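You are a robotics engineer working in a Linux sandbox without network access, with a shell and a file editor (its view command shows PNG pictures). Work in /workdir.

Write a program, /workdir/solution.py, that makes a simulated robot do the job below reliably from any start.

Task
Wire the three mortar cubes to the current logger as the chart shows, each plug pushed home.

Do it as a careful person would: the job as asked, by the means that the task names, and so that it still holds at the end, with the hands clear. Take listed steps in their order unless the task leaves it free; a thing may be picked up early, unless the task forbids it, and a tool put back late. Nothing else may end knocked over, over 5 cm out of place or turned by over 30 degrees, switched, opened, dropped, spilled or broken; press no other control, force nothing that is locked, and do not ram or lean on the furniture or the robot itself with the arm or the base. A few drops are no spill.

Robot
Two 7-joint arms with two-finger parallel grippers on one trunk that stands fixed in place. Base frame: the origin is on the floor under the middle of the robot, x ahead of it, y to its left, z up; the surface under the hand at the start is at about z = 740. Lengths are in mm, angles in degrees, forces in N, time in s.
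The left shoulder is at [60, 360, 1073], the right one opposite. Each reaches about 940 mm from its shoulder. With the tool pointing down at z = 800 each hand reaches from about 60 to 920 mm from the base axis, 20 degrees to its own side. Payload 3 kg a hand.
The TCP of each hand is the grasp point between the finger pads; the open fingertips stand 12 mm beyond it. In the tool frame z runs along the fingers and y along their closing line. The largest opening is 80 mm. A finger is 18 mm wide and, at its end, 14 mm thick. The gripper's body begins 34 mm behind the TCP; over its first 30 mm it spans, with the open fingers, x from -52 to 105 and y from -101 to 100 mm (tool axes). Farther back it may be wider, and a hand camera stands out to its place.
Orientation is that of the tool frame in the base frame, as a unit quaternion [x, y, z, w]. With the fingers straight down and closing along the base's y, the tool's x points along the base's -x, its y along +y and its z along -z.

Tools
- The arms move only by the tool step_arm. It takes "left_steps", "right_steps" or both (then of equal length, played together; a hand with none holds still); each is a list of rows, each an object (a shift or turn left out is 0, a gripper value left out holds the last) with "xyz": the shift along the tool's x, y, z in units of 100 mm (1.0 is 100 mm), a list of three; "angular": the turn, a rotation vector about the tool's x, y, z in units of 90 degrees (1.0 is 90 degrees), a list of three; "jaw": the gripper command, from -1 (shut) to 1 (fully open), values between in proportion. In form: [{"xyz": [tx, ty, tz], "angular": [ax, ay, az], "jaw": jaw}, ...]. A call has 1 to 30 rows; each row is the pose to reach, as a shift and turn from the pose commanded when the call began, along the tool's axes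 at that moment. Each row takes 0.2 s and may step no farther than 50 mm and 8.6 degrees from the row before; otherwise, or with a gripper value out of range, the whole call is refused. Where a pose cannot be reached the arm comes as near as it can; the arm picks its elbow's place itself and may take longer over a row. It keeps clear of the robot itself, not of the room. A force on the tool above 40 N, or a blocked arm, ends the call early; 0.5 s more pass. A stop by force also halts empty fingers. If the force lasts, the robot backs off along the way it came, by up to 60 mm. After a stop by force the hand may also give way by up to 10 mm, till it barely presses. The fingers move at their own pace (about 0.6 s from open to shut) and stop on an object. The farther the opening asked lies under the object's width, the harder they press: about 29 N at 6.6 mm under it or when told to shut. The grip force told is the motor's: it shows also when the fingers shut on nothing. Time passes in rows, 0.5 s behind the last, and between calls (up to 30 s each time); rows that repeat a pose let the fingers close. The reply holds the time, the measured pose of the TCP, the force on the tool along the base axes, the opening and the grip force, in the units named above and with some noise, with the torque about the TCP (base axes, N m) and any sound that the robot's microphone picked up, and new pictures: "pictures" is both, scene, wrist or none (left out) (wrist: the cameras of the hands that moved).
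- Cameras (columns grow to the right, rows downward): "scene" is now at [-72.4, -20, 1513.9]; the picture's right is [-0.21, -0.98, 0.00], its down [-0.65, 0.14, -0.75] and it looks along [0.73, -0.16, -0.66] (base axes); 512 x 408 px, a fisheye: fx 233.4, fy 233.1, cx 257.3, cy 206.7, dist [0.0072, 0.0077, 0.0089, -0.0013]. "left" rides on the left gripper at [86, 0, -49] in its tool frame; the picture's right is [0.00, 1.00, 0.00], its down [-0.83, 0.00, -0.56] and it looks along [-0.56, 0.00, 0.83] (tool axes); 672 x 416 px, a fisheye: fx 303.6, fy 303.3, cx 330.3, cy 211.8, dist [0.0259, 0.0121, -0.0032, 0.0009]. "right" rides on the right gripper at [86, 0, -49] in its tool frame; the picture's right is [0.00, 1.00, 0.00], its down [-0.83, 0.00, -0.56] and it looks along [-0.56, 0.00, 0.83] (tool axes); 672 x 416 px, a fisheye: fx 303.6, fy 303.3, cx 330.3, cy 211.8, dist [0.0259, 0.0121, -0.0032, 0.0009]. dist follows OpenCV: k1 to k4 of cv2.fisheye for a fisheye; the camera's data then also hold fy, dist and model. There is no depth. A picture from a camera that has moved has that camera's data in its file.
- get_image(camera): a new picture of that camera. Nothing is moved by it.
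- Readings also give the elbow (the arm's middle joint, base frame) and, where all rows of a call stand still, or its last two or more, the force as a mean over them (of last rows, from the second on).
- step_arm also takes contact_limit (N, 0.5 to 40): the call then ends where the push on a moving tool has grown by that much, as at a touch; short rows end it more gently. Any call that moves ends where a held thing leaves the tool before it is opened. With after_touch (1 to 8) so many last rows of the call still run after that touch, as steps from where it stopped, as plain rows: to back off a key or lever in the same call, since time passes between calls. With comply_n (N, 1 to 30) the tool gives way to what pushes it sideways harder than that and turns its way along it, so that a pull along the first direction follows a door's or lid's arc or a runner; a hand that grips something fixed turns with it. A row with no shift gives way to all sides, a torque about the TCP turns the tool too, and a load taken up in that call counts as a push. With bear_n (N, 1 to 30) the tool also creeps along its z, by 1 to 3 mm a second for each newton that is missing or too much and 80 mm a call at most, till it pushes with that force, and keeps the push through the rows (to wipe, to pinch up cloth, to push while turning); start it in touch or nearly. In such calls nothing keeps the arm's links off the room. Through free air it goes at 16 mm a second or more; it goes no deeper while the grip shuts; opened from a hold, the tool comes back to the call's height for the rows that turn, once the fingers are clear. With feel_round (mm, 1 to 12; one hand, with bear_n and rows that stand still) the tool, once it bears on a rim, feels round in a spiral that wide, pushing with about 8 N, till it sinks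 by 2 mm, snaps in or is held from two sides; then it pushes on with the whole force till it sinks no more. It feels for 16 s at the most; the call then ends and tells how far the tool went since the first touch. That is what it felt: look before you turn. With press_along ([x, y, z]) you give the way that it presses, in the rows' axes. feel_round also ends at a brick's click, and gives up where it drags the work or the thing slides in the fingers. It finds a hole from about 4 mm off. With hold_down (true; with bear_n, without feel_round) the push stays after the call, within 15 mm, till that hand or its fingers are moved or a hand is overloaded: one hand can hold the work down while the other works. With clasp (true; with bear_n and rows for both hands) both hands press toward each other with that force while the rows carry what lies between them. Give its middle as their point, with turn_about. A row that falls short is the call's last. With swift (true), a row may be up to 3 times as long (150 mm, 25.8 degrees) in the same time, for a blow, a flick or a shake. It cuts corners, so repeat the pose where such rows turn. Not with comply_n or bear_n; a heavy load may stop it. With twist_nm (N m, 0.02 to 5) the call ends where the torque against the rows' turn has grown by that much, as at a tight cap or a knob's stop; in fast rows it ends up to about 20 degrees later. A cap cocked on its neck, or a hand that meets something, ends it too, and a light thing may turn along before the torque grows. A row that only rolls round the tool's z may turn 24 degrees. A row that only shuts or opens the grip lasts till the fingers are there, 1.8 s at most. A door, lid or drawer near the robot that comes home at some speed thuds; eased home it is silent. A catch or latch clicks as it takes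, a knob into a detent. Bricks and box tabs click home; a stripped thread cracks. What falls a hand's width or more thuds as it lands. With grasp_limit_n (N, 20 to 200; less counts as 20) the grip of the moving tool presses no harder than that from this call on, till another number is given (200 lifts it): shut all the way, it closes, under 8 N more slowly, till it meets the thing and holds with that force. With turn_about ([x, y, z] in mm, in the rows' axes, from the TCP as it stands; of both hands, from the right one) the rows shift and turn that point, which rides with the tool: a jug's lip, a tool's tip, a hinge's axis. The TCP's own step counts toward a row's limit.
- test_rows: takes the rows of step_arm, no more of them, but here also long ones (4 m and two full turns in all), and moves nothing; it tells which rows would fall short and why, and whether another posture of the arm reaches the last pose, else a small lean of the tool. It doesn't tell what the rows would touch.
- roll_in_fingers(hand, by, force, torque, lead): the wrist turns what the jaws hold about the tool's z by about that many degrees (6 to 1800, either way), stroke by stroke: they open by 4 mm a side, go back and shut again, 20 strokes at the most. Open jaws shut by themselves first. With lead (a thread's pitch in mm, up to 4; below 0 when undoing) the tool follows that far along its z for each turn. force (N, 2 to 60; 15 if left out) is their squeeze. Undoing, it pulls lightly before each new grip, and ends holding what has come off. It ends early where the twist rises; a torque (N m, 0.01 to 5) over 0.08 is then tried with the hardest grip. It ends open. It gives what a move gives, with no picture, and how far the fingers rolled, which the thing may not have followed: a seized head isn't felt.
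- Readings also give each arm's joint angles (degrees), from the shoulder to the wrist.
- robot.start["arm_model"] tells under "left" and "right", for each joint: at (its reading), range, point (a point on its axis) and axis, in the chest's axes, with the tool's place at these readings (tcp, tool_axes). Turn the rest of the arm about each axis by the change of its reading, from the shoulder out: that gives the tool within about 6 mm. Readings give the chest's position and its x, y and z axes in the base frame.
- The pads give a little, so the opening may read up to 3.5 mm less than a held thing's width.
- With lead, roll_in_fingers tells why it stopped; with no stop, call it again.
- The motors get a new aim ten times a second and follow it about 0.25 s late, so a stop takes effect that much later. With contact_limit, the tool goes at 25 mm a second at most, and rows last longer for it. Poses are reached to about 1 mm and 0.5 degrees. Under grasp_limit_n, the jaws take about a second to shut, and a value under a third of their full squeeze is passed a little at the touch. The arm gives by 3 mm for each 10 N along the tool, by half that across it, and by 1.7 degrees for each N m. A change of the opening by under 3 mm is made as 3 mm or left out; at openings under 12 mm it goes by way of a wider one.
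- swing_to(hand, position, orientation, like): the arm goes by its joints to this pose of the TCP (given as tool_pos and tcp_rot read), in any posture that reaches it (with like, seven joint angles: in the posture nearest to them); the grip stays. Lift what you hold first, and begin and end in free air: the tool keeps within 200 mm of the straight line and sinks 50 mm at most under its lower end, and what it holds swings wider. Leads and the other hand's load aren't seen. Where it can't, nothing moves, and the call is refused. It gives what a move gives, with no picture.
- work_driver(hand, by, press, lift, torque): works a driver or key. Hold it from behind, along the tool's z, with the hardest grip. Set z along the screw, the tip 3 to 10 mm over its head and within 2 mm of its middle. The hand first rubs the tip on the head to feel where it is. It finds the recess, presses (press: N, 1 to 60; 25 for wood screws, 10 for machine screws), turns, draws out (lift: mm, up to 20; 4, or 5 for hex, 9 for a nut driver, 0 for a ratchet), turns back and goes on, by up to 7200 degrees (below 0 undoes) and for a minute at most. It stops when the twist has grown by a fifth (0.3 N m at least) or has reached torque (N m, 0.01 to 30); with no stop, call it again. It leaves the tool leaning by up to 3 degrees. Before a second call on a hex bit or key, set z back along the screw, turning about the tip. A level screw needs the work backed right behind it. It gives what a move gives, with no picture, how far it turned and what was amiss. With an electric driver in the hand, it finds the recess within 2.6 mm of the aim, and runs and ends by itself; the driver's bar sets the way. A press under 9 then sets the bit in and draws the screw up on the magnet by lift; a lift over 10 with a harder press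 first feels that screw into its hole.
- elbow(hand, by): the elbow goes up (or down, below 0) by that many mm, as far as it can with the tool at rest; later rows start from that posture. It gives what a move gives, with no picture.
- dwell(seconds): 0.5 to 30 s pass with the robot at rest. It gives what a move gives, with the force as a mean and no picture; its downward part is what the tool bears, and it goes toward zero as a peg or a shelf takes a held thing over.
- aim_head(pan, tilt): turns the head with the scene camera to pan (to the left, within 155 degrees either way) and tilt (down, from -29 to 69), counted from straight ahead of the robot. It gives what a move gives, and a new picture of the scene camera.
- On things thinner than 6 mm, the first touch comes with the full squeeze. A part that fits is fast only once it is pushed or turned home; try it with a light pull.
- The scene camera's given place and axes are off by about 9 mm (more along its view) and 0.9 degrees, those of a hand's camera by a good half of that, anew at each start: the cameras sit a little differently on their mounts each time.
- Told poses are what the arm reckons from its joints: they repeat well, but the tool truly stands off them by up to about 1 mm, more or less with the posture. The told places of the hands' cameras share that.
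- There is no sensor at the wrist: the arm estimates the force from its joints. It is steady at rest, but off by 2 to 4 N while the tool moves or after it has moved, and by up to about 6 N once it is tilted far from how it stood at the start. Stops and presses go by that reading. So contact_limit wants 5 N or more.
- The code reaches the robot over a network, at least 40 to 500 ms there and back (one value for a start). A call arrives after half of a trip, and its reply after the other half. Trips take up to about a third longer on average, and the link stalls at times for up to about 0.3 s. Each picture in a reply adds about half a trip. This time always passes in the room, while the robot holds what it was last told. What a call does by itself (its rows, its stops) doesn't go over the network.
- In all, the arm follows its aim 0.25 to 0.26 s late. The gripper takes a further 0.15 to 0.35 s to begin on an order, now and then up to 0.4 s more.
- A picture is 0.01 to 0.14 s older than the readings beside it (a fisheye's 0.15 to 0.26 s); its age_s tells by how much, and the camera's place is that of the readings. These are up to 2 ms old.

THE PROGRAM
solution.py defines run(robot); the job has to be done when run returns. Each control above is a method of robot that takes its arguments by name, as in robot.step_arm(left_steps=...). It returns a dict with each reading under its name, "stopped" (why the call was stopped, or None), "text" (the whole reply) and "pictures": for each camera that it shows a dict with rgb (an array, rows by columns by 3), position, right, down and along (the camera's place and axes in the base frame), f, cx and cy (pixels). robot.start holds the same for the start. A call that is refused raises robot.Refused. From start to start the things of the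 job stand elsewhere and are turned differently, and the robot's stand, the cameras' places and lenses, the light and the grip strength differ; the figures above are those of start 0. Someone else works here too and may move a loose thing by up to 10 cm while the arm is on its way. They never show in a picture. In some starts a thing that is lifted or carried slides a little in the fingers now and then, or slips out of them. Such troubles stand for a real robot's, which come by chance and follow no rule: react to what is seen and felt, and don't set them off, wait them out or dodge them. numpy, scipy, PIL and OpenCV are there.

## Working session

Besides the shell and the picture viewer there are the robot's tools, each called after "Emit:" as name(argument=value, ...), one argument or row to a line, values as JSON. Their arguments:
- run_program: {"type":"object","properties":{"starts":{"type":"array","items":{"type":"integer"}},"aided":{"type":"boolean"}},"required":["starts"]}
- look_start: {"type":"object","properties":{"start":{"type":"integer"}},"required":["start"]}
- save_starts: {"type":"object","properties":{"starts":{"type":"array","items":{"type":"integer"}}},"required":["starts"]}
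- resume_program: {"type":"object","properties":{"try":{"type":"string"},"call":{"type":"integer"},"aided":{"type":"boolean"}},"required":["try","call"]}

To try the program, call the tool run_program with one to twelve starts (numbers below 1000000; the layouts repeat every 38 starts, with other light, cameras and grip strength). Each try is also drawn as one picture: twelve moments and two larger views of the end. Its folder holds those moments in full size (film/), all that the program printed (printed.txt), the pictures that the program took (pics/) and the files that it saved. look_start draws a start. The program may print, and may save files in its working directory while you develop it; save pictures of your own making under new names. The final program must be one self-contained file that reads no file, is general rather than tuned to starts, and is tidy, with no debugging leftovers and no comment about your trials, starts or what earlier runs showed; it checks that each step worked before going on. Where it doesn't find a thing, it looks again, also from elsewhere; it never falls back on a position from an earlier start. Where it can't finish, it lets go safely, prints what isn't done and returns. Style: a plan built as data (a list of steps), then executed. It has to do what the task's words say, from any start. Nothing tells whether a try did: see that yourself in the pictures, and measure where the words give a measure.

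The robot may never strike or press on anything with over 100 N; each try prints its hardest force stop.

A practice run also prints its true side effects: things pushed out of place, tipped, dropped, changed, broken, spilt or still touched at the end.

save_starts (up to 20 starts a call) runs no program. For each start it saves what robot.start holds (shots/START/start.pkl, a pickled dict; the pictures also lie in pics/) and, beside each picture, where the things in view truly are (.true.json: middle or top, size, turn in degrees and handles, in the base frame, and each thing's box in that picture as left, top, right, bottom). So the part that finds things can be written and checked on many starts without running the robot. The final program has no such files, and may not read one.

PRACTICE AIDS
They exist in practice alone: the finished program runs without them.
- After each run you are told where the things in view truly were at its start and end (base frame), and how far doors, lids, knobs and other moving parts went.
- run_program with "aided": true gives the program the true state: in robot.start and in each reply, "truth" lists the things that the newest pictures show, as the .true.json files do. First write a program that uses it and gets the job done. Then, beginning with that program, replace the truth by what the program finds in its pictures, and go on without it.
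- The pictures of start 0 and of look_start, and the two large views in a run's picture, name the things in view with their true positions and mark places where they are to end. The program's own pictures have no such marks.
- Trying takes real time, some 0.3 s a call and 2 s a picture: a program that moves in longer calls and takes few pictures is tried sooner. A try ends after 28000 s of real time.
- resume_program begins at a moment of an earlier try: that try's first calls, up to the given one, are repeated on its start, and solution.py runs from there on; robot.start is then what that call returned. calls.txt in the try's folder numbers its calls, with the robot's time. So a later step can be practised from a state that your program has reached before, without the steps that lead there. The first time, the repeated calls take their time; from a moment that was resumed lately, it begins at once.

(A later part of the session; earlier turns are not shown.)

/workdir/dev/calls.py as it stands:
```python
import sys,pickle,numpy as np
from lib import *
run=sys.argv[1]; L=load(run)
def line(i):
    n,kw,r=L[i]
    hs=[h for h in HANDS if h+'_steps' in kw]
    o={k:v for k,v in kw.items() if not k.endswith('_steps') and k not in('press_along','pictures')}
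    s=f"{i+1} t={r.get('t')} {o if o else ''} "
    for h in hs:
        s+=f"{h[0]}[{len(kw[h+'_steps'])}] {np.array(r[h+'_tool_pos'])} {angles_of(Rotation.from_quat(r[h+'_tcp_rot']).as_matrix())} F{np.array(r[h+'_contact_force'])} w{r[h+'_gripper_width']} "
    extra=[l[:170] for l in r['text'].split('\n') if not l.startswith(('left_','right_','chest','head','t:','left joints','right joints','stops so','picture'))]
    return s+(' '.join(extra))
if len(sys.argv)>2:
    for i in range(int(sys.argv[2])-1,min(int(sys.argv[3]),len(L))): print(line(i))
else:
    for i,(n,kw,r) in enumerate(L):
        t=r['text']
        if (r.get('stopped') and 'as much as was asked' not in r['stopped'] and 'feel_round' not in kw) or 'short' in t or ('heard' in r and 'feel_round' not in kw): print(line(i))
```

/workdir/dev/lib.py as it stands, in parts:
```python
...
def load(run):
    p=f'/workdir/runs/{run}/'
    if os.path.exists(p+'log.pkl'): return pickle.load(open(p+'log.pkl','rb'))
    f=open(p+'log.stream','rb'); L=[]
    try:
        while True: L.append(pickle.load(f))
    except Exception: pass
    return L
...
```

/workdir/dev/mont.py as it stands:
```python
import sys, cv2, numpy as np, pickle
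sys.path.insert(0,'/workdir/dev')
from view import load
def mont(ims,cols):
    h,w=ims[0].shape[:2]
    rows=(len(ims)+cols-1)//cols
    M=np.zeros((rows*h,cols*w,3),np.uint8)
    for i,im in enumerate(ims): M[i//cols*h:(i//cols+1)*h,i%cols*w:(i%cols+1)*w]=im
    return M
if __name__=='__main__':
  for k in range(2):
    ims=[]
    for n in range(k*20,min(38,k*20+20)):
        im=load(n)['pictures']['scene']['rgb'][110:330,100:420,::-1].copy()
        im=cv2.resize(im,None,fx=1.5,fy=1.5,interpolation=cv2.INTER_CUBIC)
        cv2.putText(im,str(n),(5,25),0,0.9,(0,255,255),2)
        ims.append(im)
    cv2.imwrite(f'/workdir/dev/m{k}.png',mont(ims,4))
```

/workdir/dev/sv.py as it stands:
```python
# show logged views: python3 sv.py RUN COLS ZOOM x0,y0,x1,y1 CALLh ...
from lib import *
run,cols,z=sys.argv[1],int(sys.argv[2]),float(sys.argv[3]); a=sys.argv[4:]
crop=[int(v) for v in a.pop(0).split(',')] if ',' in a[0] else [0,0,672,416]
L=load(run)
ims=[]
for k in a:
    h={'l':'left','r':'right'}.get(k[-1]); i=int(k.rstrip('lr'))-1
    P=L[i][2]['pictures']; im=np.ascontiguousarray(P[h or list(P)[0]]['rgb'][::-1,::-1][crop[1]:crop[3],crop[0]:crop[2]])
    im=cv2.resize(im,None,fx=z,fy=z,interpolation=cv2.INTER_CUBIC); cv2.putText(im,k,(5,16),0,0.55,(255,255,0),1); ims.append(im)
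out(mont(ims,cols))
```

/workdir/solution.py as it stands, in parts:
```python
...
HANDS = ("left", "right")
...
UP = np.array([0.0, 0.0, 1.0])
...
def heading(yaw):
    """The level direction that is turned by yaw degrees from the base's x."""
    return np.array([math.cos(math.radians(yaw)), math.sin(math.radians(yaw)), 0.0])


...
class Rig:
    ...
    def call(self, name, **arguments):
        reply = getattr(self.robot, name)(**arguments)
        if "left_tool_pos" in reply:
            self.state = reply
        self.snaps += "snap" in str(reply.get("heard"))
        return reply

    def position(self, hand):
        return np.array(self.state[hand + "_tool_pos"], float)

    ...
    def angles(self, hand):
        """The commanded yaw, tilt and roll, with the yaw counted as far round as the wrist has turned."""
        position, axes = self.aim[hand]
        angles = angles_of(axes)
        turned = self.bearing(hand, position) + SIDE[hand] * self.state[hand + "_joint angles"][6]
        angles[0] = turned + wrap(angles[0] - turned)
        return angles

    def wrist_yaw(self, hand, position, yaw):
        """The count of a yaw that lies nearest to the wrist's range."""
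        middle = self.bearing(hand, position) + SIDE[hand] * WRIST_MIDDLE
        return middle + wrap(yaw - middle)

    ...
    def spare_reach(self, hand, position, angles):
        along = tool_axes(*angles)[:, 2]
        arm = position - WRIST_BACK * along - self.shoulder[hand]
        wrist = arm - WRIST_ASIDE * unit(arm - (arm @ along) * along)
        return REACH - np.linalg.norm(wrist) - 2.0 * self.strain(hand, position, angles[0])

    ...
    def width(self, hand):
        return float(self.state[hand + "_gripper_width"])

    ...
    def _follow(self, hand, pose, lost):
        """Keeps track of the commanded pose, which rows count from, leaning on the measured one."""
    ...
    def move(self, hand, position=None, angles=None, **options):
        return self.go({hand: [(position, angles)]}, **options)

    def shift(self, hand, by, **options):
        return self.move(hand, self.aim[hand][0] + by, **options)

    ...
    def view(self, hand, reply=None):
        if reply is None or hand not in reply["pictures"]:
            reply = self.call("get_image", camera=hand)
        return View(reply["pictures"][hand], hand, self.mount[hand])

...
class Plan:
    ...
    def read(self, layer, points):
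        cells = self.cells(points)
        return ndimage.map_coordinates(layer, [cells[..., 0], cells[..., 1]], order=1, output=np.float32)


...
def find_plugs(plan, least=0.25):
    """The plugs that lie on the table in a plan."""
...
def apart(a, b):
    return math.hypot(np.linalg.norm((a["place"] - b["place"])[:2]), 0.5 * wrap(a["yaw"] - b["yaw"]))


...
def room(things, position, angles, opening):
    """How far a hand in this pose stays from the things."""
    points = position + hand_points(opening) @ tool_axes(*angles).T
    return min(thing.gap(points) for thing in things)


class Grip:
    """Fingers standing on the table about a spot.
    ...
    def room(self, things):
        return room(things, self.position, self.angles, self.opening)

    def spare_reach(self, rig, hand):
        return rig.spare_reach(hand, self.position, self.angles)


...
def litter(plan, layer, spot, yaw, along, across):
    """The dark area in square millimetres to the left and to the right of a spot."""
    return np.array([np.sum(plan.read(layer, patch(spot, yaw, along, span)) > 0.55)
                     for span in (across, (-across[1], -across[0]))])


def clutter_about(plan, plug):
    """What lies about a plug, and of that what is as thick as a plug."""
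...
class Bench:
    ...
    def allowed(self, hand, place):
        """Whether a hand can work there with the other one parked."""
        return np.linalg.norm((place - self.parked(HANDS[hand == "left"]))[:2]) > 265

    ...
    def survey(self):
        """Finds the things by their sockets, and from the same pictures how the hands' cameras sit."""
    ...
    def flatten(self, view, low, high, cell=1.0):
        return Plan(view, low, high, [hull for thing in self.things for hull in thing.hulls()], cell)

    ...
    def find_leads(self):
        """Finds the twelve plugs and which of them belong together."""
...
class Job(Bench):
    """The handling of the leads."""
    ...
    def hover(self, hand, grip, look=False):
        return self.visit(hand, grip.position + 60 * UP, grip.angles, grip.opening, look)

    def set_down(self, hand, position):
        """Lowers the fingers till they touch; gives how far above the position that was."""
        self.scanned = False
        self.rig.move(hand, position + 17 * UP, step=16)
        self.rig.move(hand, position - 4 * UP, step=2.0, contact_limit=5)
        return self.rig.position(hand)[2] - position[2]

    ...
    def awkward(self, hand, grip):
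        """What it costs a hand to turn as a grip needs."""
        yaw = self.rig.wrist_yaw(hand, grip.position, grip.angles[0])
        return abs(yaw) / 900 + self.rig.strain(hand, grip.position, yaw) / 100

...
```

```bash
cd /workdir/dev; python3 sv.py 017_start7 2 1.3 548 549; python3 - <<'E'
from lib import *
L=load('017_start7')
for c in (548,549,558):
    print(c,[(t['centre'],t.get('yaw'),t.get('tilt'),t['foot_top_z']) for t in L[c-1][2].get('truth',[]) if 'red plug' in t['name'] and t['centre'][0]<600])
print(L[552][2]['text'])
E
python3 calls.py 017_start2 449 466; python3 sum.py 017_start0 017_start11 017_start13
```

```text
548 [([525.0, 2.0, 746.0], 13.0, 90, [740.0, 751.0]), ([564.0, 11.0, 746.0], -167.0, 90, [740.0, 752.0])]
549 [([525.0, 2.0, 746.0], 13.0, 90, [740.0, 751.0]), ([564.0, 11.0, 746.0], -167.0, 90, [740.0, 752.0])]
558 [([525.0, 2.0, 746.0], 13.0, 90, [740.0, 751.0]), ([561.0, 3.0, 746.0], -167.0, 90, [740.0, 752.0])]
t: 1385.7
left_tool_pos: [561.8, 28.0, 763.6]
left_tcp_rot: [0.624, 0.777, -0.053, 0.073]
left_contact_force: [0.6, -0.2, 2.7]
left_mean force: [-1.45, 1.43, 3.57]
left_ft_torque: [0.11, 0.19, -0.05]
left_gripper_width: 1.0
left_grip_force: 41.1
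left_joint angles: [16.7, 38.5, 14.9, 118.9, -5.9, 16.4, -44.1]
left_elbow: [301.9, 265.0, 1271.0]
right_tool_pos: [390.2, -400.2, 1060.3]
right_tcp_rot: [0.0, 1.0, 0.0, 0.002]
right_contact_force: [-0.9, -1.4, 1.1]
right_mean force: [-1.44, 0.1, 2.24]
right_ft_torque: [-0.01, 0.08, -0.2]
right_gripper_width: 79.8
right_grip_force: 0.1
right_joint angles: [-6.4, -39.1, -0.4, 156.5, -0.3, 62.4, -6.7]
right_elbow: [-74.1, -345.1, 1369.9]
left joints allow a turn about the tool's z of: [200.0, -210.0]
chest position: [0.1, 0.0, 1072.8]
chest axes: [[1.0, 0.0, -0.0001], [0.0, 1.0, 0.0], [0.0001, 0.0, 1.0]]
head pan, tilt: [-14.7, 43.2]
stops so far: 1, the hardest at 125 N
stopped in row 3 (left hand): the force on the tool passed its limit at 125 N (the readings are from after the stop); the commanded pose is now the measured one
449 t=1066.8  l[2] [ 638.6   73.7 1000. ] [  0.1 -17.9   0.1] F[ 0.3 -0.2 -0.1] w79.9 r[2] [ 639.  -246.2 1000.1] [  0.1 -17.9   0.1] F[ 0.8 -0.5  0.7] w79.9 
450 t=1070.5 {'hand': 'left', 'position': [390.0, 400.0, 1060.0], 'orientation': [0.0, 1.0, 0.0, 0.0], 'like': [-6.926258986795268, 0.0, 0.0, 120.0, 0.0, 60.0, -6.926258986795261]} 
451 t=1072.0  r[4] [ 624.9 -190.7  904.8] [ -0.1 -13.9   0.1] F[-0.1 -0.2  1.2] w79.9 
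452 t=1076.2  r[16] [ 554.3 -221.2  813. ] [92.   4.1  0. ] F[-0.6 -2.4  0.3] w14.8 
453 t=1077.4  r[3] [ 554.2 -221.4  769.9] [91.9  4.1  0. ] F[-0.2  0.8  1.5] w14.8 
454 t=1080.3 {'contact_limit': 5.0} r[11] [ 553.7 -221.   753.2] [91.9  4.1  0. ] F[-1.8 -0.5  0.6] w14.8 stopped in row 11 (right hand): the force on the tool changed by as much as was asked; the commanded pose now lies on the row's line, as far along as the tool got
455 t=1082.4  r[5] [ 553.8 -221.   753.2] [91.9  4.1  0. ] F[-1.8 -0.5  0.7] w1.5 
456 t=1088.4 {'contact_limit': 5.0} r[8] [ 553.8 -220.3  885.5] [91.9  4.1  0. ] F[-0.2 -0.3  0.5] w1.5 
457 t=1091.4 {'contact_limit': 5.0} r[4] [ 495.4 -216.6  884.7] [91.9  4.1  0. ] F[ 0.7 -1.4  1.3] w1.5 
458 t=1093.5  r[7] [ 495.4 -217.5  773.6] [91.9  4.1  0. ] F[-0.8 -2.1  0.2] w1.5 
459 t=1096.3 {'contact_limit': 5.0} r[11] [ 495.5 -217.2  753.1] [91.9  4.1  0.1] F[ 1.   0.1 -0.3] w1.5 
460 t=1097.2  r[1] [ 495.5 -217.1  753.1] [91.9  4.1  0. ] F[ 1.   0.1 -0.3] w1.5 
461 t=1098.5  r[4] [ 495.4 -217.1  753.1] [91.9  4.1  0. ] F[ 0.4 -0.9  0.5] w22.6 stopped in row 2 (right hand): the force on the tool passed its limit at 40 N (the readings are from after the stop); the commanded pose is now the measured one
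462 t=1099.9  r[4] [ 495.8 -217.3  905.4] [91.9  4.1  0. ] F[ 0.8 -1.1  1.8] w22.6 
463 t=1101.0  r[2] [ 495.2 -217.2  960.3] [92.   4.1  0. ] F[ 0.  -0.4  0. ] w22.6 
464 t=1104.0 {'hand': 'right', 'position': [638.7596896467595, -246.27682720840693, 1000.0], 'orientation': [0.0, 0.9876883405951378, 0.0, -0.15643446504023087], 'like': [11.12434219341023, 0.0, 0.0, 120.0, 0.0, 60.0, 11.12434219341023]} 
465 t=1106.9 {'hand': 'left', 'position': [638.7596896467595, 73.72317279159307, 1000.0], 'orientation': [0.0, 0.9876883405951378, 0.0, -0.15643446504023087], 'like': [26.306884533509255, 0.0, 0.0, 120.0, 0.0, 60.0, 26.306884533509255]} 
466 t=1108.5  l[2] [ 638.6   73.7 1000. ] [  0.2 -18.1   0. ] F[-1.  -0.3  0. ] w79.9 r[2] [ 638.7 -246.  1000. ] [ -0.  -17.9  -0.1] F[ 0.7 -1.7  0.6] w79.9 
== 017_start0
36s c16 r2>L4 (612,18,-104) rake/l 0.06.
64s c30 r2>L4 (564,17,-102) cable/l 0.37 lay
110s c48 r2>L4 (454,-55,-115) plug/l 0.0. h2/-1 F17! S11 r
182s c78 r3>B0 (652,7,-102) rake/l 0.06.
212s c92 r3>B0 (559,5,-124) cable/l 0.06 lay
261s c110 r3>B0 (444,-96,-150) plug/l 0.0. h2/-0 F15 S16! r
337s c140 b10>L1 (589,-188,86) plug/r 0.27 h0/-2 F19!
392s c161 b11>C1 (638,-187,80) rake/r 0.04..
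422s c176 b11>C1 (558,-178,96) rake/l 0.04
455s c192 b11>C1 (537,-178,96) cable/r 1.38 lay
500s c210 b11>C1 (533,-175,109) cable/r 0.6 lay
546s c228 b11>C1 (445,-182,119) cable/r 0.18 lay
592s c246 b11>C1 (531,-220,112) move/r 0.24 lay
636s c265 b11>C1 (453,-204,143) plug/r 0.0 h-2/-0 F14 S35 r S1 L! r
725s c303 b9>L5 (602,-327,0) plug/r 0.04 h0/-2 F20 S2 L! r
796s c333 b8>B1 (562,-156,115) plug/r 0.36 h0/-2 F13 S2 L! r
875s c365 b6>A1 (546,22,-96) plug/l 0.08.... h-10/4 <a plug has turned in the fingers> lay
938s c393 b6>A1 (614,243,-2) plug/l 0.0 h0/-1 F51 r S17 L! r
1017s c426 b7>L3 (515,19,-84) plug/l 0.0 h-2/0 F14 S4 L! r
1092s c458 r5>C0 (603,-222,86) rake/r 0.2
1117s c471 r5>C0 (587,-223,66) plug/r 0.12 h-9/2 F11 r S9 L! r
1195s c505 r4>L0 (507,-151,70) plug/r 0.0 h-3/-0 F13 S1 L!
1267s c534 r0>A0 (462,17,-87) plug/l 0.36... h0/-0 F14 S7 L! r
1344s c566 r1>L2 (406,12,-92) cable/l 0.0 lay..
1390s c586 r1>L2 (446,89,-92) plug/l 0.0.. h0/0 F12 S4 L! r r r r
== 017_start11
31s c14 b8>L1 (598,-108,110) rake/l 0.07
62s c30 b8>L1 (581,-107,104) plug/r 0.0 h-4/2 F13 S2 L!
135s c58 b9>C1 (644,-91,116) move/l 0.13 lay
183s c80 b9>C1 (588,-60,148) plug/r 0.34 h0/-1 F18 S49 r S2 L! r
271s c119 r2>L4 (588,117,-124) rake/l 0.16
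296s c132 r2>L4 (558,112,-116) plug/l 0.58 h-3/2 F10 S4 L!
360s c160 r3>B0 (621,88,-151) rake/l 0.44
385s c173 r3>B0 (601,65,-146) move/l 0.0 lay.... <a cable was caught>
425s c195 r3>B0 (602,65,-155) rake/l 0.76
452s c208 r3>B0 (589,32,-153) rake/l 0.26
476s c221 r3>B0 (561,17,-156) rake/l 0.34
500s c234 r3>B0 (554,7,-154) plug/l 0.6 h-2/1 F15 r S24! r
582s c269 r1>C0 (541,-68,96) plug/r 0.0 h-4/2 F15 S4 L! r
647s c298 r0>L0 (501,-76,100) plug/r 2.99 h-4/2 F19!
702s c319 b7>A1 (529,41,-106) plug/l 0.84 h0/0 F13 S31! r
773s c348 b6>L3 (491,51,-108) plug/l 0.44 h0/-1 F11 S2 L!
838s c376 r4>A0 (452,138,-78) move/r 0.24 lay
884s c398 r4>A0 (458,88,-55) plug/l 0.0. h2/-1 F20!
952s c420 r5>L2 (402,131,-78) plug/l 0.0 h0/-0 F12 S2 L!
1022s c450 b10>L5 (466,-28,104) plug/r 0.49 touch3.8 w2.7 <a plug could not be taken>
1054s c465 b10>L5 (462,-32,106) cable/r 0.0 lay
1098s c483 b10>L5 (449,123,94) plug/r 0.05 h6/-6 <a plug has turned in the fingers> lay
1159s c508 b10>L5 (612,-77,-35) seek cable/l 2.71 lay...... <a cable was caught>
1213s c536 b10>L5 (611,-74,-34) plug/l 0.33 h6/-6 <a plug has turned in the fingers> lay
1268s c563 b10>L5 (614,-120,-28) plug/l 0.5 h0/0 F10 S4 L!
1332s c594 b11>B1 (423,89,145) plug/l 0.0 h-3/1 F13 S6! r r r r
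== 017_start13
33s c14 r5>L4 (653,128,-84) rake/l 0.04.
62s c28 r5>L4 (602,125,-94) plug/l 0.54 h0/-0 F11 S20! r
132s c56 r4>B0 (698,123,-125) move/l 0.24 lay..
182s c77 r4>B0 (610,40,-166) plug/l 0.0 h0/3 F39 S3 L! r
269s c110 b11>B1 (638,5,110) rake/l 0.64
296s c123 b11>B1 (619,4,113) plug/l 0.0 h-2/2 F10 S4 L! <cube C stands in the way> <cube C stands in the way> <cube C stands in the way> <cube C stands in the way> <cube C stands in the way> <cube C stands in the way> <cube C stands in the way> <cube C stands in the way>
375s c153 r3>C0 (600,-59,109) rake/l 0.18
408s c169 r3>C0 (590,-58,94) plug/r 0.67 h2/-0 F13 S25! r
478s c197 r2>L0 (545,-75,104) plug/r 0.0 h0/2 F12 S36 r S2 L! r
579s c237 b7>A1 (565,59,-111) plug/l 0.45. h-8/4 F12 S40! r
658s c267 b6>L3 (527,59,-114) plug/l 0.0 h-4/3 F10 S5 L!
727s c295 r1>A0 (490,103,-132) plug/l 0.0... h36/-25 <a plug has turned in the fingers> lay r
805s c324 r1>A0 (622,368,5) plug/l 0.0 h-2/0 F16 S5 L! r
869s c352 r0>L2 (455,165,-164) plug/l 0.0. h0/2 F13!
933s c376 b8>C1 (526,-162,92) plug/r 0.0 h-8/4 F12 S5 L! r
1001s c405 b9>L1 (485,-161,82) plug/r 0.0 h-10/6 <a plug has turned in the fingers> lay
1071s c429 b9>L1 (624,3,4) plug/l 0.45 h8/-4 F8 S13! r r r r
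1173s c473 b10>L5 (682,26,136) move/l 0.64 lay..... <a cable was caught>
1219s c496 b10>L5 (671,38,174) move/l 1.53 lay... <a cable was caught>
1262s c517 b10>L5 (667,39,-179) move/l 0.38 lay.... <a cable was caught>
1305s c539 b10>L5 (664,46,-166) move/l 1.8 lay... <a cable was caught>
1347s c560 b10>L5 (663,57,-158) move/l 2.11 lay
1391s c579 b10>L5 (594,-1,-127) plug/l 0.5 h3/3 F4 r <a plug has come out of its socket>
1459s c603 b10>L5 (698,-88,-10) plug/r 0.0 h12/-4 <a plug has turned in the fingers> lay r r r r
1542s c639 b10>L5 (657,-136,-34) plug/r 0.0 h14/-5 F8 S11! r r r r
```

View /workdir/dev/m0.png

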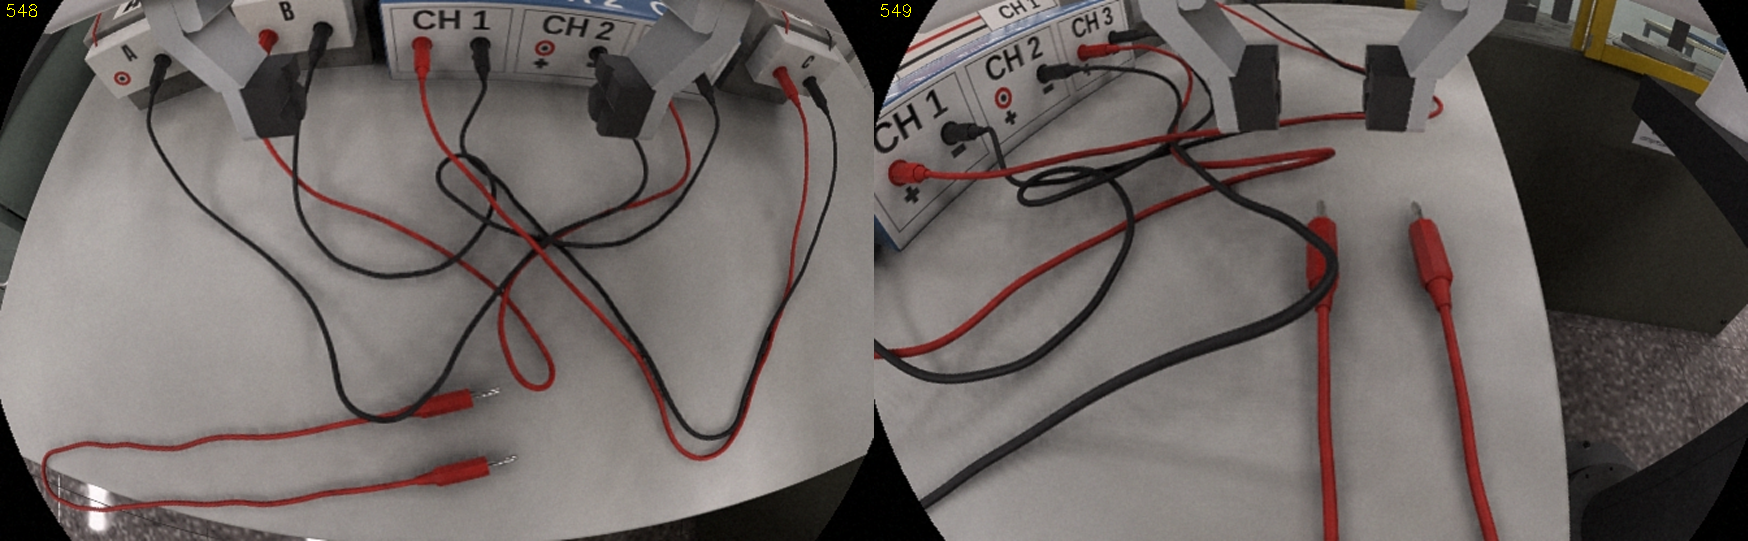

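```bash
cd /workdir; cat > dev/x_wedge.py <<'E'

def run(robot):
    job = Job(robot); rig = job.rig
    job.survey(); job.find_leads()
    ends = [e for e in job.ends if e["score"] > 0.75 and e["place"][0] < job.logger.middle[0] - 110]
    cands = []
    for e in ends:
        for hand in HANDS:
            g = Grip(e["place"] - 7 * heading(e["yaw"]), e["yaw"], 10.0, 22.0)
            if g.spare_reach(rig, hand) > 10 and job.allowed(hand, g.spot) and g.room(job.things) > 10 and job.awkward(hand, g) < 0.15:
                plan = min(job.plans, key=lambda p: abs(p.view.position[1] - e["place"][1]))
                if litter(plan, clutter_about(plan, e)[0], g.spot, e["yaw"], (-12, 12), (5, 27)).sum() < 4:
                    cands.append((hand, e))
    hand, end = cands[0]
    for h, mode in itertools.product((4.2, 5.2, 6.5), "ABCD"):
        g = Grip(end["place"] - 7 * heading(end["yaw"]), end["yaw"], 10.0, 22.0)
        near = job.flatten(job.hover(hand, g, look=True), end["place"][:2] - 70, end["place"][:2] + 70, 0.5)
        ps = [p for p in find_plugs(near) if p["colour"] == end["colour"]]
        if not ps: break
        end.update(min(ps, key=lambda p: apart(p, end)))
        g = Grip(end["place"] - 7 * heading(end["yaw"]), end["yaw"], 10.0, 22.0)
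        rig.move(hand, g.position + 30 * UP, (rig.wrist_yaw(hand, g.position, g.angles[0]), 10, 0))
        above = job.set_down(hand, g.position)
        if abs(above) < 2.2:
            rig.move(hand, g.position + (above + h) * UP, step=4)
            z, t = rig.position(hand)[2], rig.state["t"]
            ws = {"A": [0, 0], "B": [13.5, 10.4, 7.2, 0], "C": [0, 0], "D": [14, 11, 8, 5, 0]}[mode]
            kw = {"grasp_limit_n": 60 if mode == "C" else 200}
            r = rig.call("step_arm", pictures="none", **{hand + "_steps": [{"jaw": w / 40 - 1} for w in ws]}, **kw)
            print(h, mode, "w", rig.width(hand), "g", r[hand + "_grip_force"], "dz", round(rig.position(hand)[2] - z, 1), "dt", round(r["t"] - t, 1), str(r["stopped"])[70:82])
            if r["stopped"]: rig._follow(hand, rig.aim[hand], True)
            r = rig.call("step_arm", pictures="none", **{hand + "_steps": [{"jaw": 22 / 40 - 1}]}, grasp_limit_n=200)
            if r["stopped"]:
                print("  open", r["stopped"][70:82]); rig._follow(hand, rig.aim[hand], True)
        rig.shift(hand, 50 * UP, step=15)
E
cat src/*.py dev/dbg.py dev/x_wedge.py > solution.py
```

```text
(no output)
```

Emit:
run_program(
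  starts=[0,7,11,15],
  aided=true,
)

```text
start 0: the program ran to its end; ended at 198 s after 123 calls; force stops 0; side effects: none; picture: runs/018_start0/film.png
truly, at the start (base frame, mm): red lead middle [423.0, 198.0, 742.0]; red plug middle [421.0, 4.0, 746.0], turned 6.0 degrees; red plug middle [461.0, 8.0, 746.0], turned 6.0 degrees; black lead middle [524.0, 205.0, 742.0]; black plug middle [515.0, 12.0, 746.0], turned 3.0 degrees; black plug middle [555.0, 14.0, 746.0], turned 3.0 degrees; red lead middle [624.0, 194.0, 742.0]; red plug middle [610.0, 11.0, 746.0], turned -14.0 degrees; red plug middle [648.0, 1.0, 746.0], turned -14.0 degrees; black lead middle [537.0, -249.0, 742.0]; black plug middle [520.0, -56.0, 746.0], turned -1.0 degrees; black plug middle [560.0, -56.0, 746.0], turned 0.0 degrees; red lead middle [512.0, -339.0, 743.0]; red plug middle [509.0, -145.0, 746.0], turned -5.0 degrees; red plug middle [549.0, -149.0, 746.0], turned -5.0 degrees; black lead middle [598.0, -373.0, 742.0]
truly, at the end (base frame, mm): red lead middle [426.0, 198.0, 742.0]; red plug middle [421.0, 4.0, 746.0], turned 5.0 degrees; red plug middle [476.0, 9.0, 746.0], turned 5.0 degrees; black lead middle [524.0, 205.0, 742.0]; black plug middle [515.0, 12.0, 746.0], turned 3.0 degrees; black plug middle [555.0, 14.0, 746.0], turned 3.0 degrees; red lead middle [624.0, 194.0, 742.0]; red plug middle [610.0, 11.0, 746.0], turned -14.0 degrees; red plug middle [648.0, 1.0, 746.0], turned -14.0 degrees; black lead middle [537.0, -249.0, 742.0]; black plug middle [520.0, -56.0, 746.0], turned -1.0 degrees; black plug middle [560.0, -56.0, 746.0], turned 0.0 degrees; red lead middle [512.0, -339.0, 743.0]; red plug middle [509.0, -145.0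, 746.0], turned -5.0 degrees; red plug middle [549.0, -149.0, 746.0], turned -5.0 degrees; black lead middle [598.0, -373.0, 742.0]
4.2 A w 10.1 g 28.9 dz 0.1 dt 1.5 
4.2 B w 10.1 g 27.4 dz 0.2 dt 1.7 
4.2 C w 10.1 g 28.9 dz -0.2 dt 1.4 
4.2 D w 10.1 g 17.5 dz 0.1 dt 2.3 
5.2 A w 9.8 g 29.3 dz -0.1 dt 1.6 
5.2 B w 10.1 g 18.0 dz 1.2 dt 2.0 
5.2 C w 9.8 g 29.6 dz -0.1 dt 1.5 
5.2 D w 10.1 g 21.6 dz 0.0 dt 2.1 
6.5 A w 9.8 g 29.0 dz 0.2 dt 1.5 
6.5 B w 9.8 g 27.1 dz -0.1 dt 1.9 
6.5 C w 10.1 g 28.9 dz -0.1 dt 1.7 
6.5 D w 10.1 g 21.6 dz 0.2 dt 1.9

start 7: the program ran to its end; ended at 208 s after 123 calls; force stops 0; side effects: none; picture: runs/018_start7/film.png
truly, at the start (base frame, mm): red lead middle [502.0, 194.0, 742.0]; red plug middle [525.0, 2.0, 746.0], turned 14.0 degrees; red plug middle [564.0, 11.0, 746.0], turned 13.0 degrees; black lead middle [677.0, 182.0, 742.0]; black plug middle [606.0, 2.0, 746.0], turned -15.0 degrees; black plug middle [644.0, -9.0, 746.0], turned -15.0 degrees; red lead middle [730.0, 153.0, 743.0]; red plug middle [719.0, -30.0, 746.0], turned -14.0 degrees; red plug middle [757.0, -40.0, 746.0], turned -13.0 degrees; black lead middle [437.0, -222.0, 638.0]; black plug middle [519.0, -127.0, 746.0], turned 139.0 degrees; black plug middle [541.0, -157.0, 746.0], turned 141.0 degrees; red lead middle [639.0, -412.0, 742.0]; red plug middle [597.0, -223.0, 746.0], turned 7.0 degrees; red plug middle [636.0, -218.0, 746.0], turned 7.0 degrees; black lead middle [723.0, -324.0, 742.0]
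truly, at the end (base frame, mm): red lead middle [501.0, 194.0, 742.0]; red plug middle [525.0, 2.0, 746.0], turned 14.0 degrees; red plug middle [559.0, 10.0, 746.0], turned 12.0 degrees; black lead middle [677.0, 182.0, 742.0]; black plug middle [606.0, 2.0, 746.0], turned -15.0 degrees; black plug middle [644.0, -9.0, 746.0], turned -15.0 degrees; red lead middle [730.0, 153.0, 743.0]; red plug middle [719.0, -30.0, 746.0], turned -14.0 degrees; red plug middle [757.0, -40.0, 746.0], turned -13.0 degrees; black lead middle [437.0, -222.0, 638.0]; black plug middle [519.0, -127.0, 746.0], turned 139.0 degrees; black plug middle [541.0, -157.0, 746.0], turned 141.0 degrees; red lead middle [639.0, -412.0, 742.0]; red plug middle [597.0, -223.0, 746.0], turned 7.0 degrees; red plug middle [636.0, -218.0, 746.0], turned 7.0 degrees; black lead middle [723.0, -324.0, 742.0]
4.2 A w 9.8 g 40.8 dz -0.1 dt 1.5 
4.2 B w 9.9 g 37.3 dz 0.2 dt 1.9 
4.2 C w 9.8 g 41.3 dz 0.5 dt 1.6 
4.2 D w 9.8 g 39.1 dz 0.2 dt 1.9 
5.2 A w 9.8 g 41.1 dz 0.2 dt 1.5 
5.2 B w 9.8 g 38.0 dz 0.0 dt 2.0 
5.2 C w 9.8 g 40.7 dz 0.3 dt 1.7 
5.2 D w 9.8 g 40.1 dz 0.5 dt 2.1 
6.5 A w 9.8 g 40.9 dz 0.0 dt 1.5 
6.5 B w 9.8 g 37.9 dz -0.2 dt 1.9 
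6.5 C w 9.8 g 40.6 dz 0.2 dt 1.5 
6.5 D w 9.8 g 39.6 dz 0.1 dt 2.1

start 11: the program ran to its end; ended at 158 s after 102 calls; force stops 0; side effects: none; picture: runs/018_start11/film.png
truly, at the start (base frame, mm): red lead middle [472.0, 317.0, 742.0]; red plug middle [423.0, 131.0, 746.0], turned -9.0 degrees; red plug middle [462.0, 124.0, 746.0], turned -9.0 degrees; black lead middle [558.0, 223.0, 742.0]; black plug middle [487.0, 43.0, 746.0], turned -15.0 degrees; black plug middle [525.0, 32.0, 746.0], turned -15.0 degrees; red lead middle [624.0, 278.0, 743.0]; red plug middle [582.0, 111.0, 746.0], turned -33.0 degrees; red plug middle [615.0, 89.0, 746.0], turned -32.0 degrees; black lead middle [483.0, -215.0, 742.0]; black plug middle [416.0, -32.0, 746.0], turned 16.0 degrees; black plug middle [456.0, -25.0, 746.0], turned 14.0 degrees; red lead middle [543.0, -254.0, 743.0]; red plug middle [499.0, -67.0, 746.0], turned 8.0 degrees; red plug middle [539.0, -59.0, 746.0], turned 7.0 degrees; black lead middle [621.0, -281.0, 742.0]
truly, at the end (base frame, mm): red lead middle [472.0, 317.0, 742.0]; red plug middle [423.0, 131.0, 746.0], turned -9.0 degrees; red plug middle [462.0, 124.0, 746.0], turned -9.0 degrees; black lead middle [558.0, 223.0, 742.0]; black plug middle [487.0, 43.0, 746.0], turned -15.0 degrees; black plug middle [525.0, 32.0, 746.0], turned -15.0 degrees; red lead middle [624.0, 278.0, 743.0]; red plug middle [582.0, 111.0, 746.0], turned -33.0 degrees; red plug middle [615.0, 89.0, 746.0], turned -32.0 degrees; black lead middle [483.0, -215.0, 742.0]; black plug middle [416.0, -32.0, 746.0], turned 14.0 degrees; black plug middle [456.0, -25.0, 746.0], turned 13.0 degrees; red lead middle [543.0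, -254.0, 743.0]; red plug middle [493.0, -68.0, 746.0], turned 13.0 degrees; red plug middle [539.0, -59.0, 746.0], turned 6.0 degrees; black lead middle [621.0, -281.0, 742.0]
4.2 A w 9.9 g 23.9 dz 0.0 dt 1.4 
4.2 B w 10.2 g 22.1 dz 0.0 dt 1.7 
4.2 D w 10.2 g 22.0 dz 0.1 dt 2.0 
5.2 A w 9.9 g 23.5 dz -0.1 dt 1.5 
5.2 D w 9.9 g 24.2 dz 0.0 dt 1.8

start 15: the program ran to its end; ended at 210 s after 120 calls; force stops 0; side effects: none; picture: runs/018_start15/film.png
truly, at the start (base frame, mm): red lead middle [511.0, 369.0, 742.0]; red plug middle [493.0, 176.0, 746.0], turned 1.0 degrees; red plug middle [533.0, 177.0, 746.0], turned 1.0 degrees; black lead middle [637.0, 343.0, 742.0]; black plug middle [612.0, 152.0, 746.0], turned -1.0 degrees; black plug middle [652.0, 151.0, 746.0], turned -1.0 degrees; red lead middle [645.0, 249.0, 742.0]; red plug middle [641.0, 54.0, 746.0], turned 20.0 degrees; red plug middle [679.0, 66.0, 746.0], turned 20.0 degrees; black lead middle [442.0, -165.0, 740.0]; black plug middle [480.0, 25.0, 746.0], turned -16.0 degrees; black plug middle [518.0, 13.0, 746.0], turned -17.0 degrees; red lead middle [628.0, -296.0, 742.0]; red plug middle [562.0, -114.0, 746.0], turned 14.0 degrees; red plug middle [601.0, -104.0, 746.0], turned 14.0 degrees; black lead middle [715.0, -213.0, 742.0]
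truly, at the end (base frame, mm): red lead middle [511.0, 369.0, 742.0]; red plug middle [493.0, 176.0, 746.0], turned 1.0 degrees; red plug middle [533.0, 177.0, 746.0], turned 1.0 degrees; black lead middle [637.0, 343.0, 742.0]; black plug middle [612.0, 152.0, 746.0], turned -1.0 degrees; black plug middle [652.0, 151.0, 746.0], turned -1.0 degrees; red lead middle [645.0, 249.0, 742.0]; red plug middle [641.0, 54.0, 746.0], turned 20.0 degrees; red plug middle [679.0, 66.0, 746.0], turned 20.0 degrees; black lead middle [442.0, -165.0, 740.0]; black plug middle [480.0, 25.0, 746.0], turned -16.0 degrees; black plug middle [518.0, 13.0, 746.0], turned -17.0 degrees; red lead middle [627.0, -296.0, 742.0]; red plug middle [551.0, -117.0, 746.0], turned 16.0 degrees; red plug middle [601.0, -104.0, 746.0], turned 14.0 degrees; black lead middle [715.0, -213.0, 742.0]
4.2 A w 9.9 g 33.5 dz 0.2 dt 1.6 
4.2 B w 9.9 g 32.1 dz -0.1 dt 2.0 
4.2 C w 9.9 g 34.4 dz 0.0 dt 1.5 
4.2 D w 9.9 g 31.8 dz 0.0 dt 7.1 
5.2 A w 9.9 g 33.8 dz -0.2 dt 1.6 
5.2 B w 9.9 g 32.5 dz 0.0 dt 1.8 
5.2 D w 9.9 g 25.5 dz -0.3 dt 2.3 
6.5 A w 9.9 g 34.1 dz -0.2 dt 1.6 
6.5 B w 9.9 g 31.8 dz 0.0 dt 2.0 
6.5 C w 9.9 g 34.2 dz 0.2 dt 1.5 
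6.5 D w 9.9 g 25.6 dz -0.1 dt 2.3
```

```bash
cd /workdir; python3 - <<'E'
s=open('dev/x_wedge.py').read()
s=s.replace('for h, mode in itertools.product((4.2, 5.2, 6.5), "ABCD"):','for (al, h), mode in itertools.product(((9, 4.5), (12, 4.5), (15, 4.5), (18, 4.5), (12, 7.5), (7, 8.5)), "AD"):')
a,b=s.split('    for (al, h)')
b=b.replace('- 7 * heading','- al * heading').replace('print(h, mode','print(al, h, mode')
open('dev/x_wedge.py','w').write(a+'    for (al, h)'+b)
E
cat src/*.py dev/dbg.py dev/x_wedge.py > solution.py
```

```text
(no output)
```

Emit:
run_program(
  starts=[7,15,0],
  aided=true,
)

```text
start 7: the program ran to its end; ended at 213 s after 123 calls; force stops 0; side effects: none; picture: runs/019_start7/film.png
truly, at the start (base frame, mm): red lead middle [502.0, 194.0, 742.0]; red plug middle [525.0, 2.0, 746.0], turned 14.0 degrees; red plug middle [564.0, 11.0, 746.0], turned 13.0 degrees; black lead middle [677.0, 182.0, 742.0]; black plug middle [606.0, 2.0, 746.0], turned -15.0 degrees; black plug middle [644.0, -9.0, 746.0], turned -15.0 degrees; red lead middle [730.0, 153.0, 743.0]; red plug middle [719.0, -30.0, 746.0], turned -14.0 degrees; red plug middle [757.0, -40.0, 746.0], turned -13.0 degrees; black lead middle [437.0, -222.0, 638.0]; black plug middle [519.0, -127.0, 746.0], turned 139.0 degrees; black plug middle [541.0, -157.0, 746.0], turned 141.0 degrees; red lead middle [639.0, -412.0, 742.0]; red plug middle [597.0, -223.0, 746.0], turned 7.0 degrees; red plug middle [636.0, -218.0, 746.0], turned 7.0 degrees; black lead middle [723.0, -324.0, 742.0]
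truly, at the end (base frame, mm): red lead middle [502.0, 194.0, 742.0]; red plug middle [525.0, 2.0, 746.0], turned 14.0 degrees; red plug middle [564.0, 11.0, 746.0], turned 13.0 degrees; black lead middle [677.0, 182.0, 742.0]; black plug middle [606.0, 2.0, 746.0], turned -15.0 degrees; black plug middle [644.0, -9.0, 746.0], turned -15.0 degrees; red lead middle [730.0, 153.0, 743.0]; red plug middle [719.0, -30.0, 746.0], turned -14.0 degrees; red plug middle [757.0, -40.0, 746.0], turned -13.0 degrees; black lead middle [437.0, -222.0, 638.0]; black plug middle [519.0, -127.0, 746.0], turned 139.0 degrees; black plug middle [541.0, -157.0, 746.0], turned 141.0 degrees; red lead middle [637.0, -412.0, 742.0]; red plug middle [586.0, -223.0, 746.0], turned 8.0 degrees; red plug middle [636.0, -218.0, 746.0], turned 7.0 degrees; black lead middle [723.0, -324.0, 742.0]
9 4.5 A w 9.8 g 40.9 dz 0.1 dt 1.5 
9 4.5 D w 9.8 g 39.0 dz 0.0 dt 2.1 
12 4.5 A w 9.8 g 41.3 dz 0.0 dt 1.5 
12 4.5 D w 9.8 g 39.1 dz 0.1 dt 2.1 
15 4.5 A w 9.8 g 40.8 dz -0.1 dt 1.5 
15 4.5 D w 9.8 g 39.3 dz 0.3 dt 2.1 
18 4.5 A w 9.8 g 40.7 dz 0.1 dt 1.5 
18 4.5 D w 9.8 g 39.4 dz 0.1 dt 1.9 
12 7.5 A w 0.0 g 32.0 dz 2.5 dt 1.7 
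12 7.5 D w 0.0 g 31.6 dz 2.0 dt 2.2 
7 8.5 A w 0.0 g 31.7 dz 2.4 dt 1.7 
7 8.5 D w 0.0 g 31.5 dz 2.3 dt 2.1

start 15: the program ran to its end; ended at 218 s after 117 calls; force stops 0; side effects: none; picture: runs/019_start15/film.png
truly, at the start (base frame, mm): red lead middle [511.0, 369.0, 742.0]; red plug middle [493.0, 176.0, 746.0], turned 1.0 degrees; red plug middle [533.0, 177.0, 746.0], turned 1.0 degrees; black lead middle [637.0, 343.0, 742.0]; black plug middle [612.0, 152.0, 746.0], turned -1.0 degrees; black plug middle [652.0, 151.0, 746.0], turned -1.0 degrees; red lead middle [645.0, 249.0, 742.0]; red plug middle [641.0, 54.0, 746.0], turned 20.0 degrees; red plug middle [679.0, 66.0, 746.0], turned 20.0 degrees; black lead middle [442.0, -165.0, 740.0]; black plug middle [480.0, 25.0, 746.0], turned -16.0 degrees; black plug middle [518.0, 13.0, 746.0], turned -17.0 degrees; red lead middle [628.0, -296.0, 742.0]; red plug middle [562.0, -114.0, 746.0], turned 14.0 degrees; red plug middle [601.0, -104.0, 746.0], turned 14.0 degrees; black lead middle [715.0, -213.0, 742.0]
truly, at the end (base frame, mm): red lead middle [511.0, 369.0, 742.0]; red plug middle [493.0, 176.0, 746.0], turned 1.0 degrees; red plug middle [533.0, 177.0, 746.0], turned 1.0 degrees; black lead middle [637.0, 343.0, 742.0]; black plug middle [612.0, 152.0, 746.0], turned -1.0 degrees; black plug middle [652.0, 151.0, 746.0], turned -1.0 degrees; red lead middle [645.0, 249.0, 742.0]; red plug middle [641.0, 54.0, 746.0], turned 20.0 degrees; red plug middle [679.0, 66.0, 746.0], turned 20.0 degrees; black lead middle [442.0, -165.0, 740.0]; black plug middle [480.0, 25.0, 746.0], turned -16.0 degrees; black plug middle [518.0, 13.0, 746.0], turned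 -17.0 degrees; red lead middle [628.0, -296.0, 742.0]; red plug middle [558.0, -114.0, 746.0], turned 14.0 degrees; red plug middle [601.0, -104.0, 746.0], turned 14.0 degrees; black lead middle [715.0, -213.0, 742.0]
9 4.5 A w 9.9 g 34.1 dz -0.1 dt 1.8 
9 4.5 D w 9.9 g 32.1 dz -0.1 dt 7.1 
12 4.5 A w 9.9 g 33.7 dz -0.1 dt 1.4 
12 4.5 D w 9.9 g 31.5 dz -0.1 dt 7.5 
15 4.5 A w 9.9 g 33.6 dz -0.1 dt 1.5 
18 4.5 A w 9.9 g 34.3 dz -0.1 dt 1.6 
18 4.5 D w 9.9 g 32.1 dz -0.1 dt 7.0 
12 7.5 A w 0.0 g 26.3 dz 2.5 dt 1.6 
12 7.5 D w 0.0 g 25.9 dz 2.0 dt 2.0 
7 8.5 A w 0.0 g 25.9 dz 2.3 dt 1.8

start 0: the program ran to its end; ended at 209 s after 127 calls; force stops 1, the hardest at 40 N; side effects: none; picture: runs/019_start0/film.png
truly, at the start (base frame, mm): red lead middle [423.0, 198.0, 742.0]; red plug middle [421.0, 4.0, 746.0], turned 6.0 degrees; red plug middle [461.0, 8.0, 746.0], turned 6.0 degrees; black lead middle [524.0, 205.0, 742.0]; black plug middle [515.0, 12.0, 746.0], turned 3.0 degrees; black plug middle [555.0, 14.0, 746.0], turned 3.0 degrees; red lead middle [624.0, 194.0, 742.0]; red plug middle [610.0, 11.0, 746.0], turned -14.0 degrees; red plug middle [648.0, 1.0, 746.0], turned -14.0 degrees; black lead middle [537.0, -249.0, 742.0]; black plug middle [520.0, -56.0, 746.0], turned -1.0 degrees; black plug middle [560.0, -56.0, 746.0], turned 0.0 degrees; red lead middle [512.0, -339.0, 743.0]; red plug middle [509.0, -145.0, 746.0], turned -5.0 degrees; red plug middle [549.0, -149.0, 746.0], turned -5.0 degrees; black lead middle [598.0, -373.0, 742.0]
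truly, at the end (base frame, mm): red lead middle [426.0, 197.0, 742.0]; red plug middle [421.0, 4.0, 746.0], turned 5.0 degrees; red plug middle [477.0, 8.0, 746.0], turned 7.0 degrees; black lead middle [524.0, 205.0, 742.0]; black plug middle [515.0, 12.0, 746.0], turned 3.0 degrees; black plug middle [555.0, 14.0, 746.0], turned 3.0 degrees; red lead middle [624.0, 194.0, 742.0]; red plug middle [610.0, 11.0, 746.0], turned -14.0 degrees; red plug middle [648.0, 1.0, 746.0], turned -14.0 degrees; black lead middle [537.0, -249.0, 742.0]; black plug middle [520.0, -56.0, 746.0], turned -1.0 degrees; black plug middle [560.0, -56.0, 746.0], turned 0.0 degrees; red lead middle [512.0, -339.0, 743.0]; red plug middle [509.0, -145.0, 746.0], turned -5.0 degrees; red plug middle [549.0, -149.0, 746.0], turned -5.0 degrees; black lead middle [598.0, -373.0, 742.0]
9 4.5 A w 10.1 g 29.0 dz -0.1 dt 1.4 
9 4.5 D w 10.1 g 20.3 dz 0.0 dt 2.1 
12 4.5 A w 10.1 g 28.5 dz 0.0 dt 1.5 
12 4.5 D w 10.1 g 20.9 dz 0.0 dt 2.0 
15 4.5 A w 10.1 g 29.3 dz 0.0 dt 1.3 
15 4.5 D w 10.1 g 20.5 dz 0.0 dt 2.1 
18 4.5 A w 10.1 g 29.5 dz 0.0 dt 1.5 
18 4.5 D w 10.1 g 21.0 dz -0.1 dt 2.0 
12 7.5 A w 0.0 g 22.4 dz 2.4 dt 1.4 t 40 N (the 
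12 7.5 D w 0.0 g 21.8 dz 1.9 dt 2.0 
7 8.5 A w 0.0 g 22.9 dz 2.0 dt 1.5 
7 8.5 D w 3.9 g 0.1 dz 2.1 dt 2.0 ded pose is
```

```bash
cd /workdir; sed -n 550,555p runs/017_start7/calls.txt | cut -c1-200; cat > solution.py <<'E'
def run(robot):
    r = robot.step_arm(left_steps=[{"jaw": -1}] * 5, pictures="wrist")
    print(r["left_tool_pos"], r["left_gripper_width"], r["stopped"])
E
```

```text
550 1380.2 s step_arm
551 1383.2 s step_arm
552 1384.2 s step_arm
553 1385.7 s step_arm
554 1387.2 s step_arm
555 1388.4 s step_arm
```

Emit:
resume_program(
  try="017_start7",
  call=552,
)

```text
start 7: the program ran to its end; ended at 1386 s after 1 calls; force stops 1, the hardest at 125 N; side effects: lg plug1b is still touched; lg black lead1 is still touched; picture: runs/020_start7/film.png
truly, at the start (base frame, mm): red lead middle [502.0, 194.0, 742.0]; red plug middle [525.0, 2.0, 746.0], turned 14.0 degrees; red plug middle [564.0, 11.0, 746.0], turned 13.0 degrees; black lead middle [677.0, 182.0, 742.0]; black plug middle [606.0, 2.0, 746.0], turned -15.0 degrees; black plug middle [644.0, -9.0, 746.0], turned -15.0 degrees; red lead middle [730.0, 153.0, 743.0]; red plug middle [719.0, -30.0, 746.0], turned -14.0 degrees; red plug middle [757.0, -40.0, 746.0], turned -13.0 degrees; black lead middle [437.0, -222.0, 638.0]; black plug middle [519.0, -127.0, 746.0], turned 139.0 degrees; black plug middle [541.0, -157.0, 746.0], turned 141.0 degrees; red lead middle [639.0, -412.0, 742.0]; red plug middle [597.0, -223.0, 746.0], turned 7.0 degrees; red plug middle [636.0, -218.0, 746.0], turned 7.0 degrees; black lead middle [723.0, -324.0, 742.0]
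truly, at the end (base frame, mm): red lead middle [502.0, 190.0, 742.0]; red plug middle [525.0, 2.0, 746.0], turned 13.0 degrees; red plug middle [562.0, 3.0, 746.0], turned 13.0 degrees; black lead middle [663.0, 52.0, 758.0]; black plug middle [802.0, 252.0, 800.0], turned -79.0 degrees; black plug middle [805.0, -102.0, 780.0], turned 85.0 degrees; red lead middle [671.0, -15.0, 756.0]; red plug middle [805.0, -152.0, 780.0], turned -90.0 degrees; red plug middle [805.0, 152.0, 800.0], turned 90.0 degrees; black lead middle [646.0, -159.0, 754.0]; black plug middle [805.0, -8.0, 780.0], turned -89.0 degrees; black plug middle [805.0, -329.0, 800.0], turned 88.0 degrees; red lead middle [637.0, -143.0, 757.0]; red plug middle [805.0, 36.0, 780.0], turned -77.0 degrees; red plug middle [805.0, -285.0, 800.0], turned -89.0 degrees; black lead middle [690.0, -17.0, 756.0]
[561.7, 27.9, 763.8] 1.0 stopped in row 3 (left hand): the force on the tool passed its limit at 125 N (the readings are from after the stop); the commanded pose is now the measured one
```

```bash
cd /workdir; cat > solution.py <<'E'
def run(robot):
    for w in (17, 14, 11, 8, 5, 0):
        r = robot.step_arm(left_steps=[{"jaw": w / 40 - 1}], pictures="wrist")
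        print(w, r["left_tool_pos"], r["left_gripper_width"], r["left_grip_force"], r["left_contact_force"], str(r["stopped"])[:90])
        if r["stopped"]: break
E
```

```text
(no output)
```

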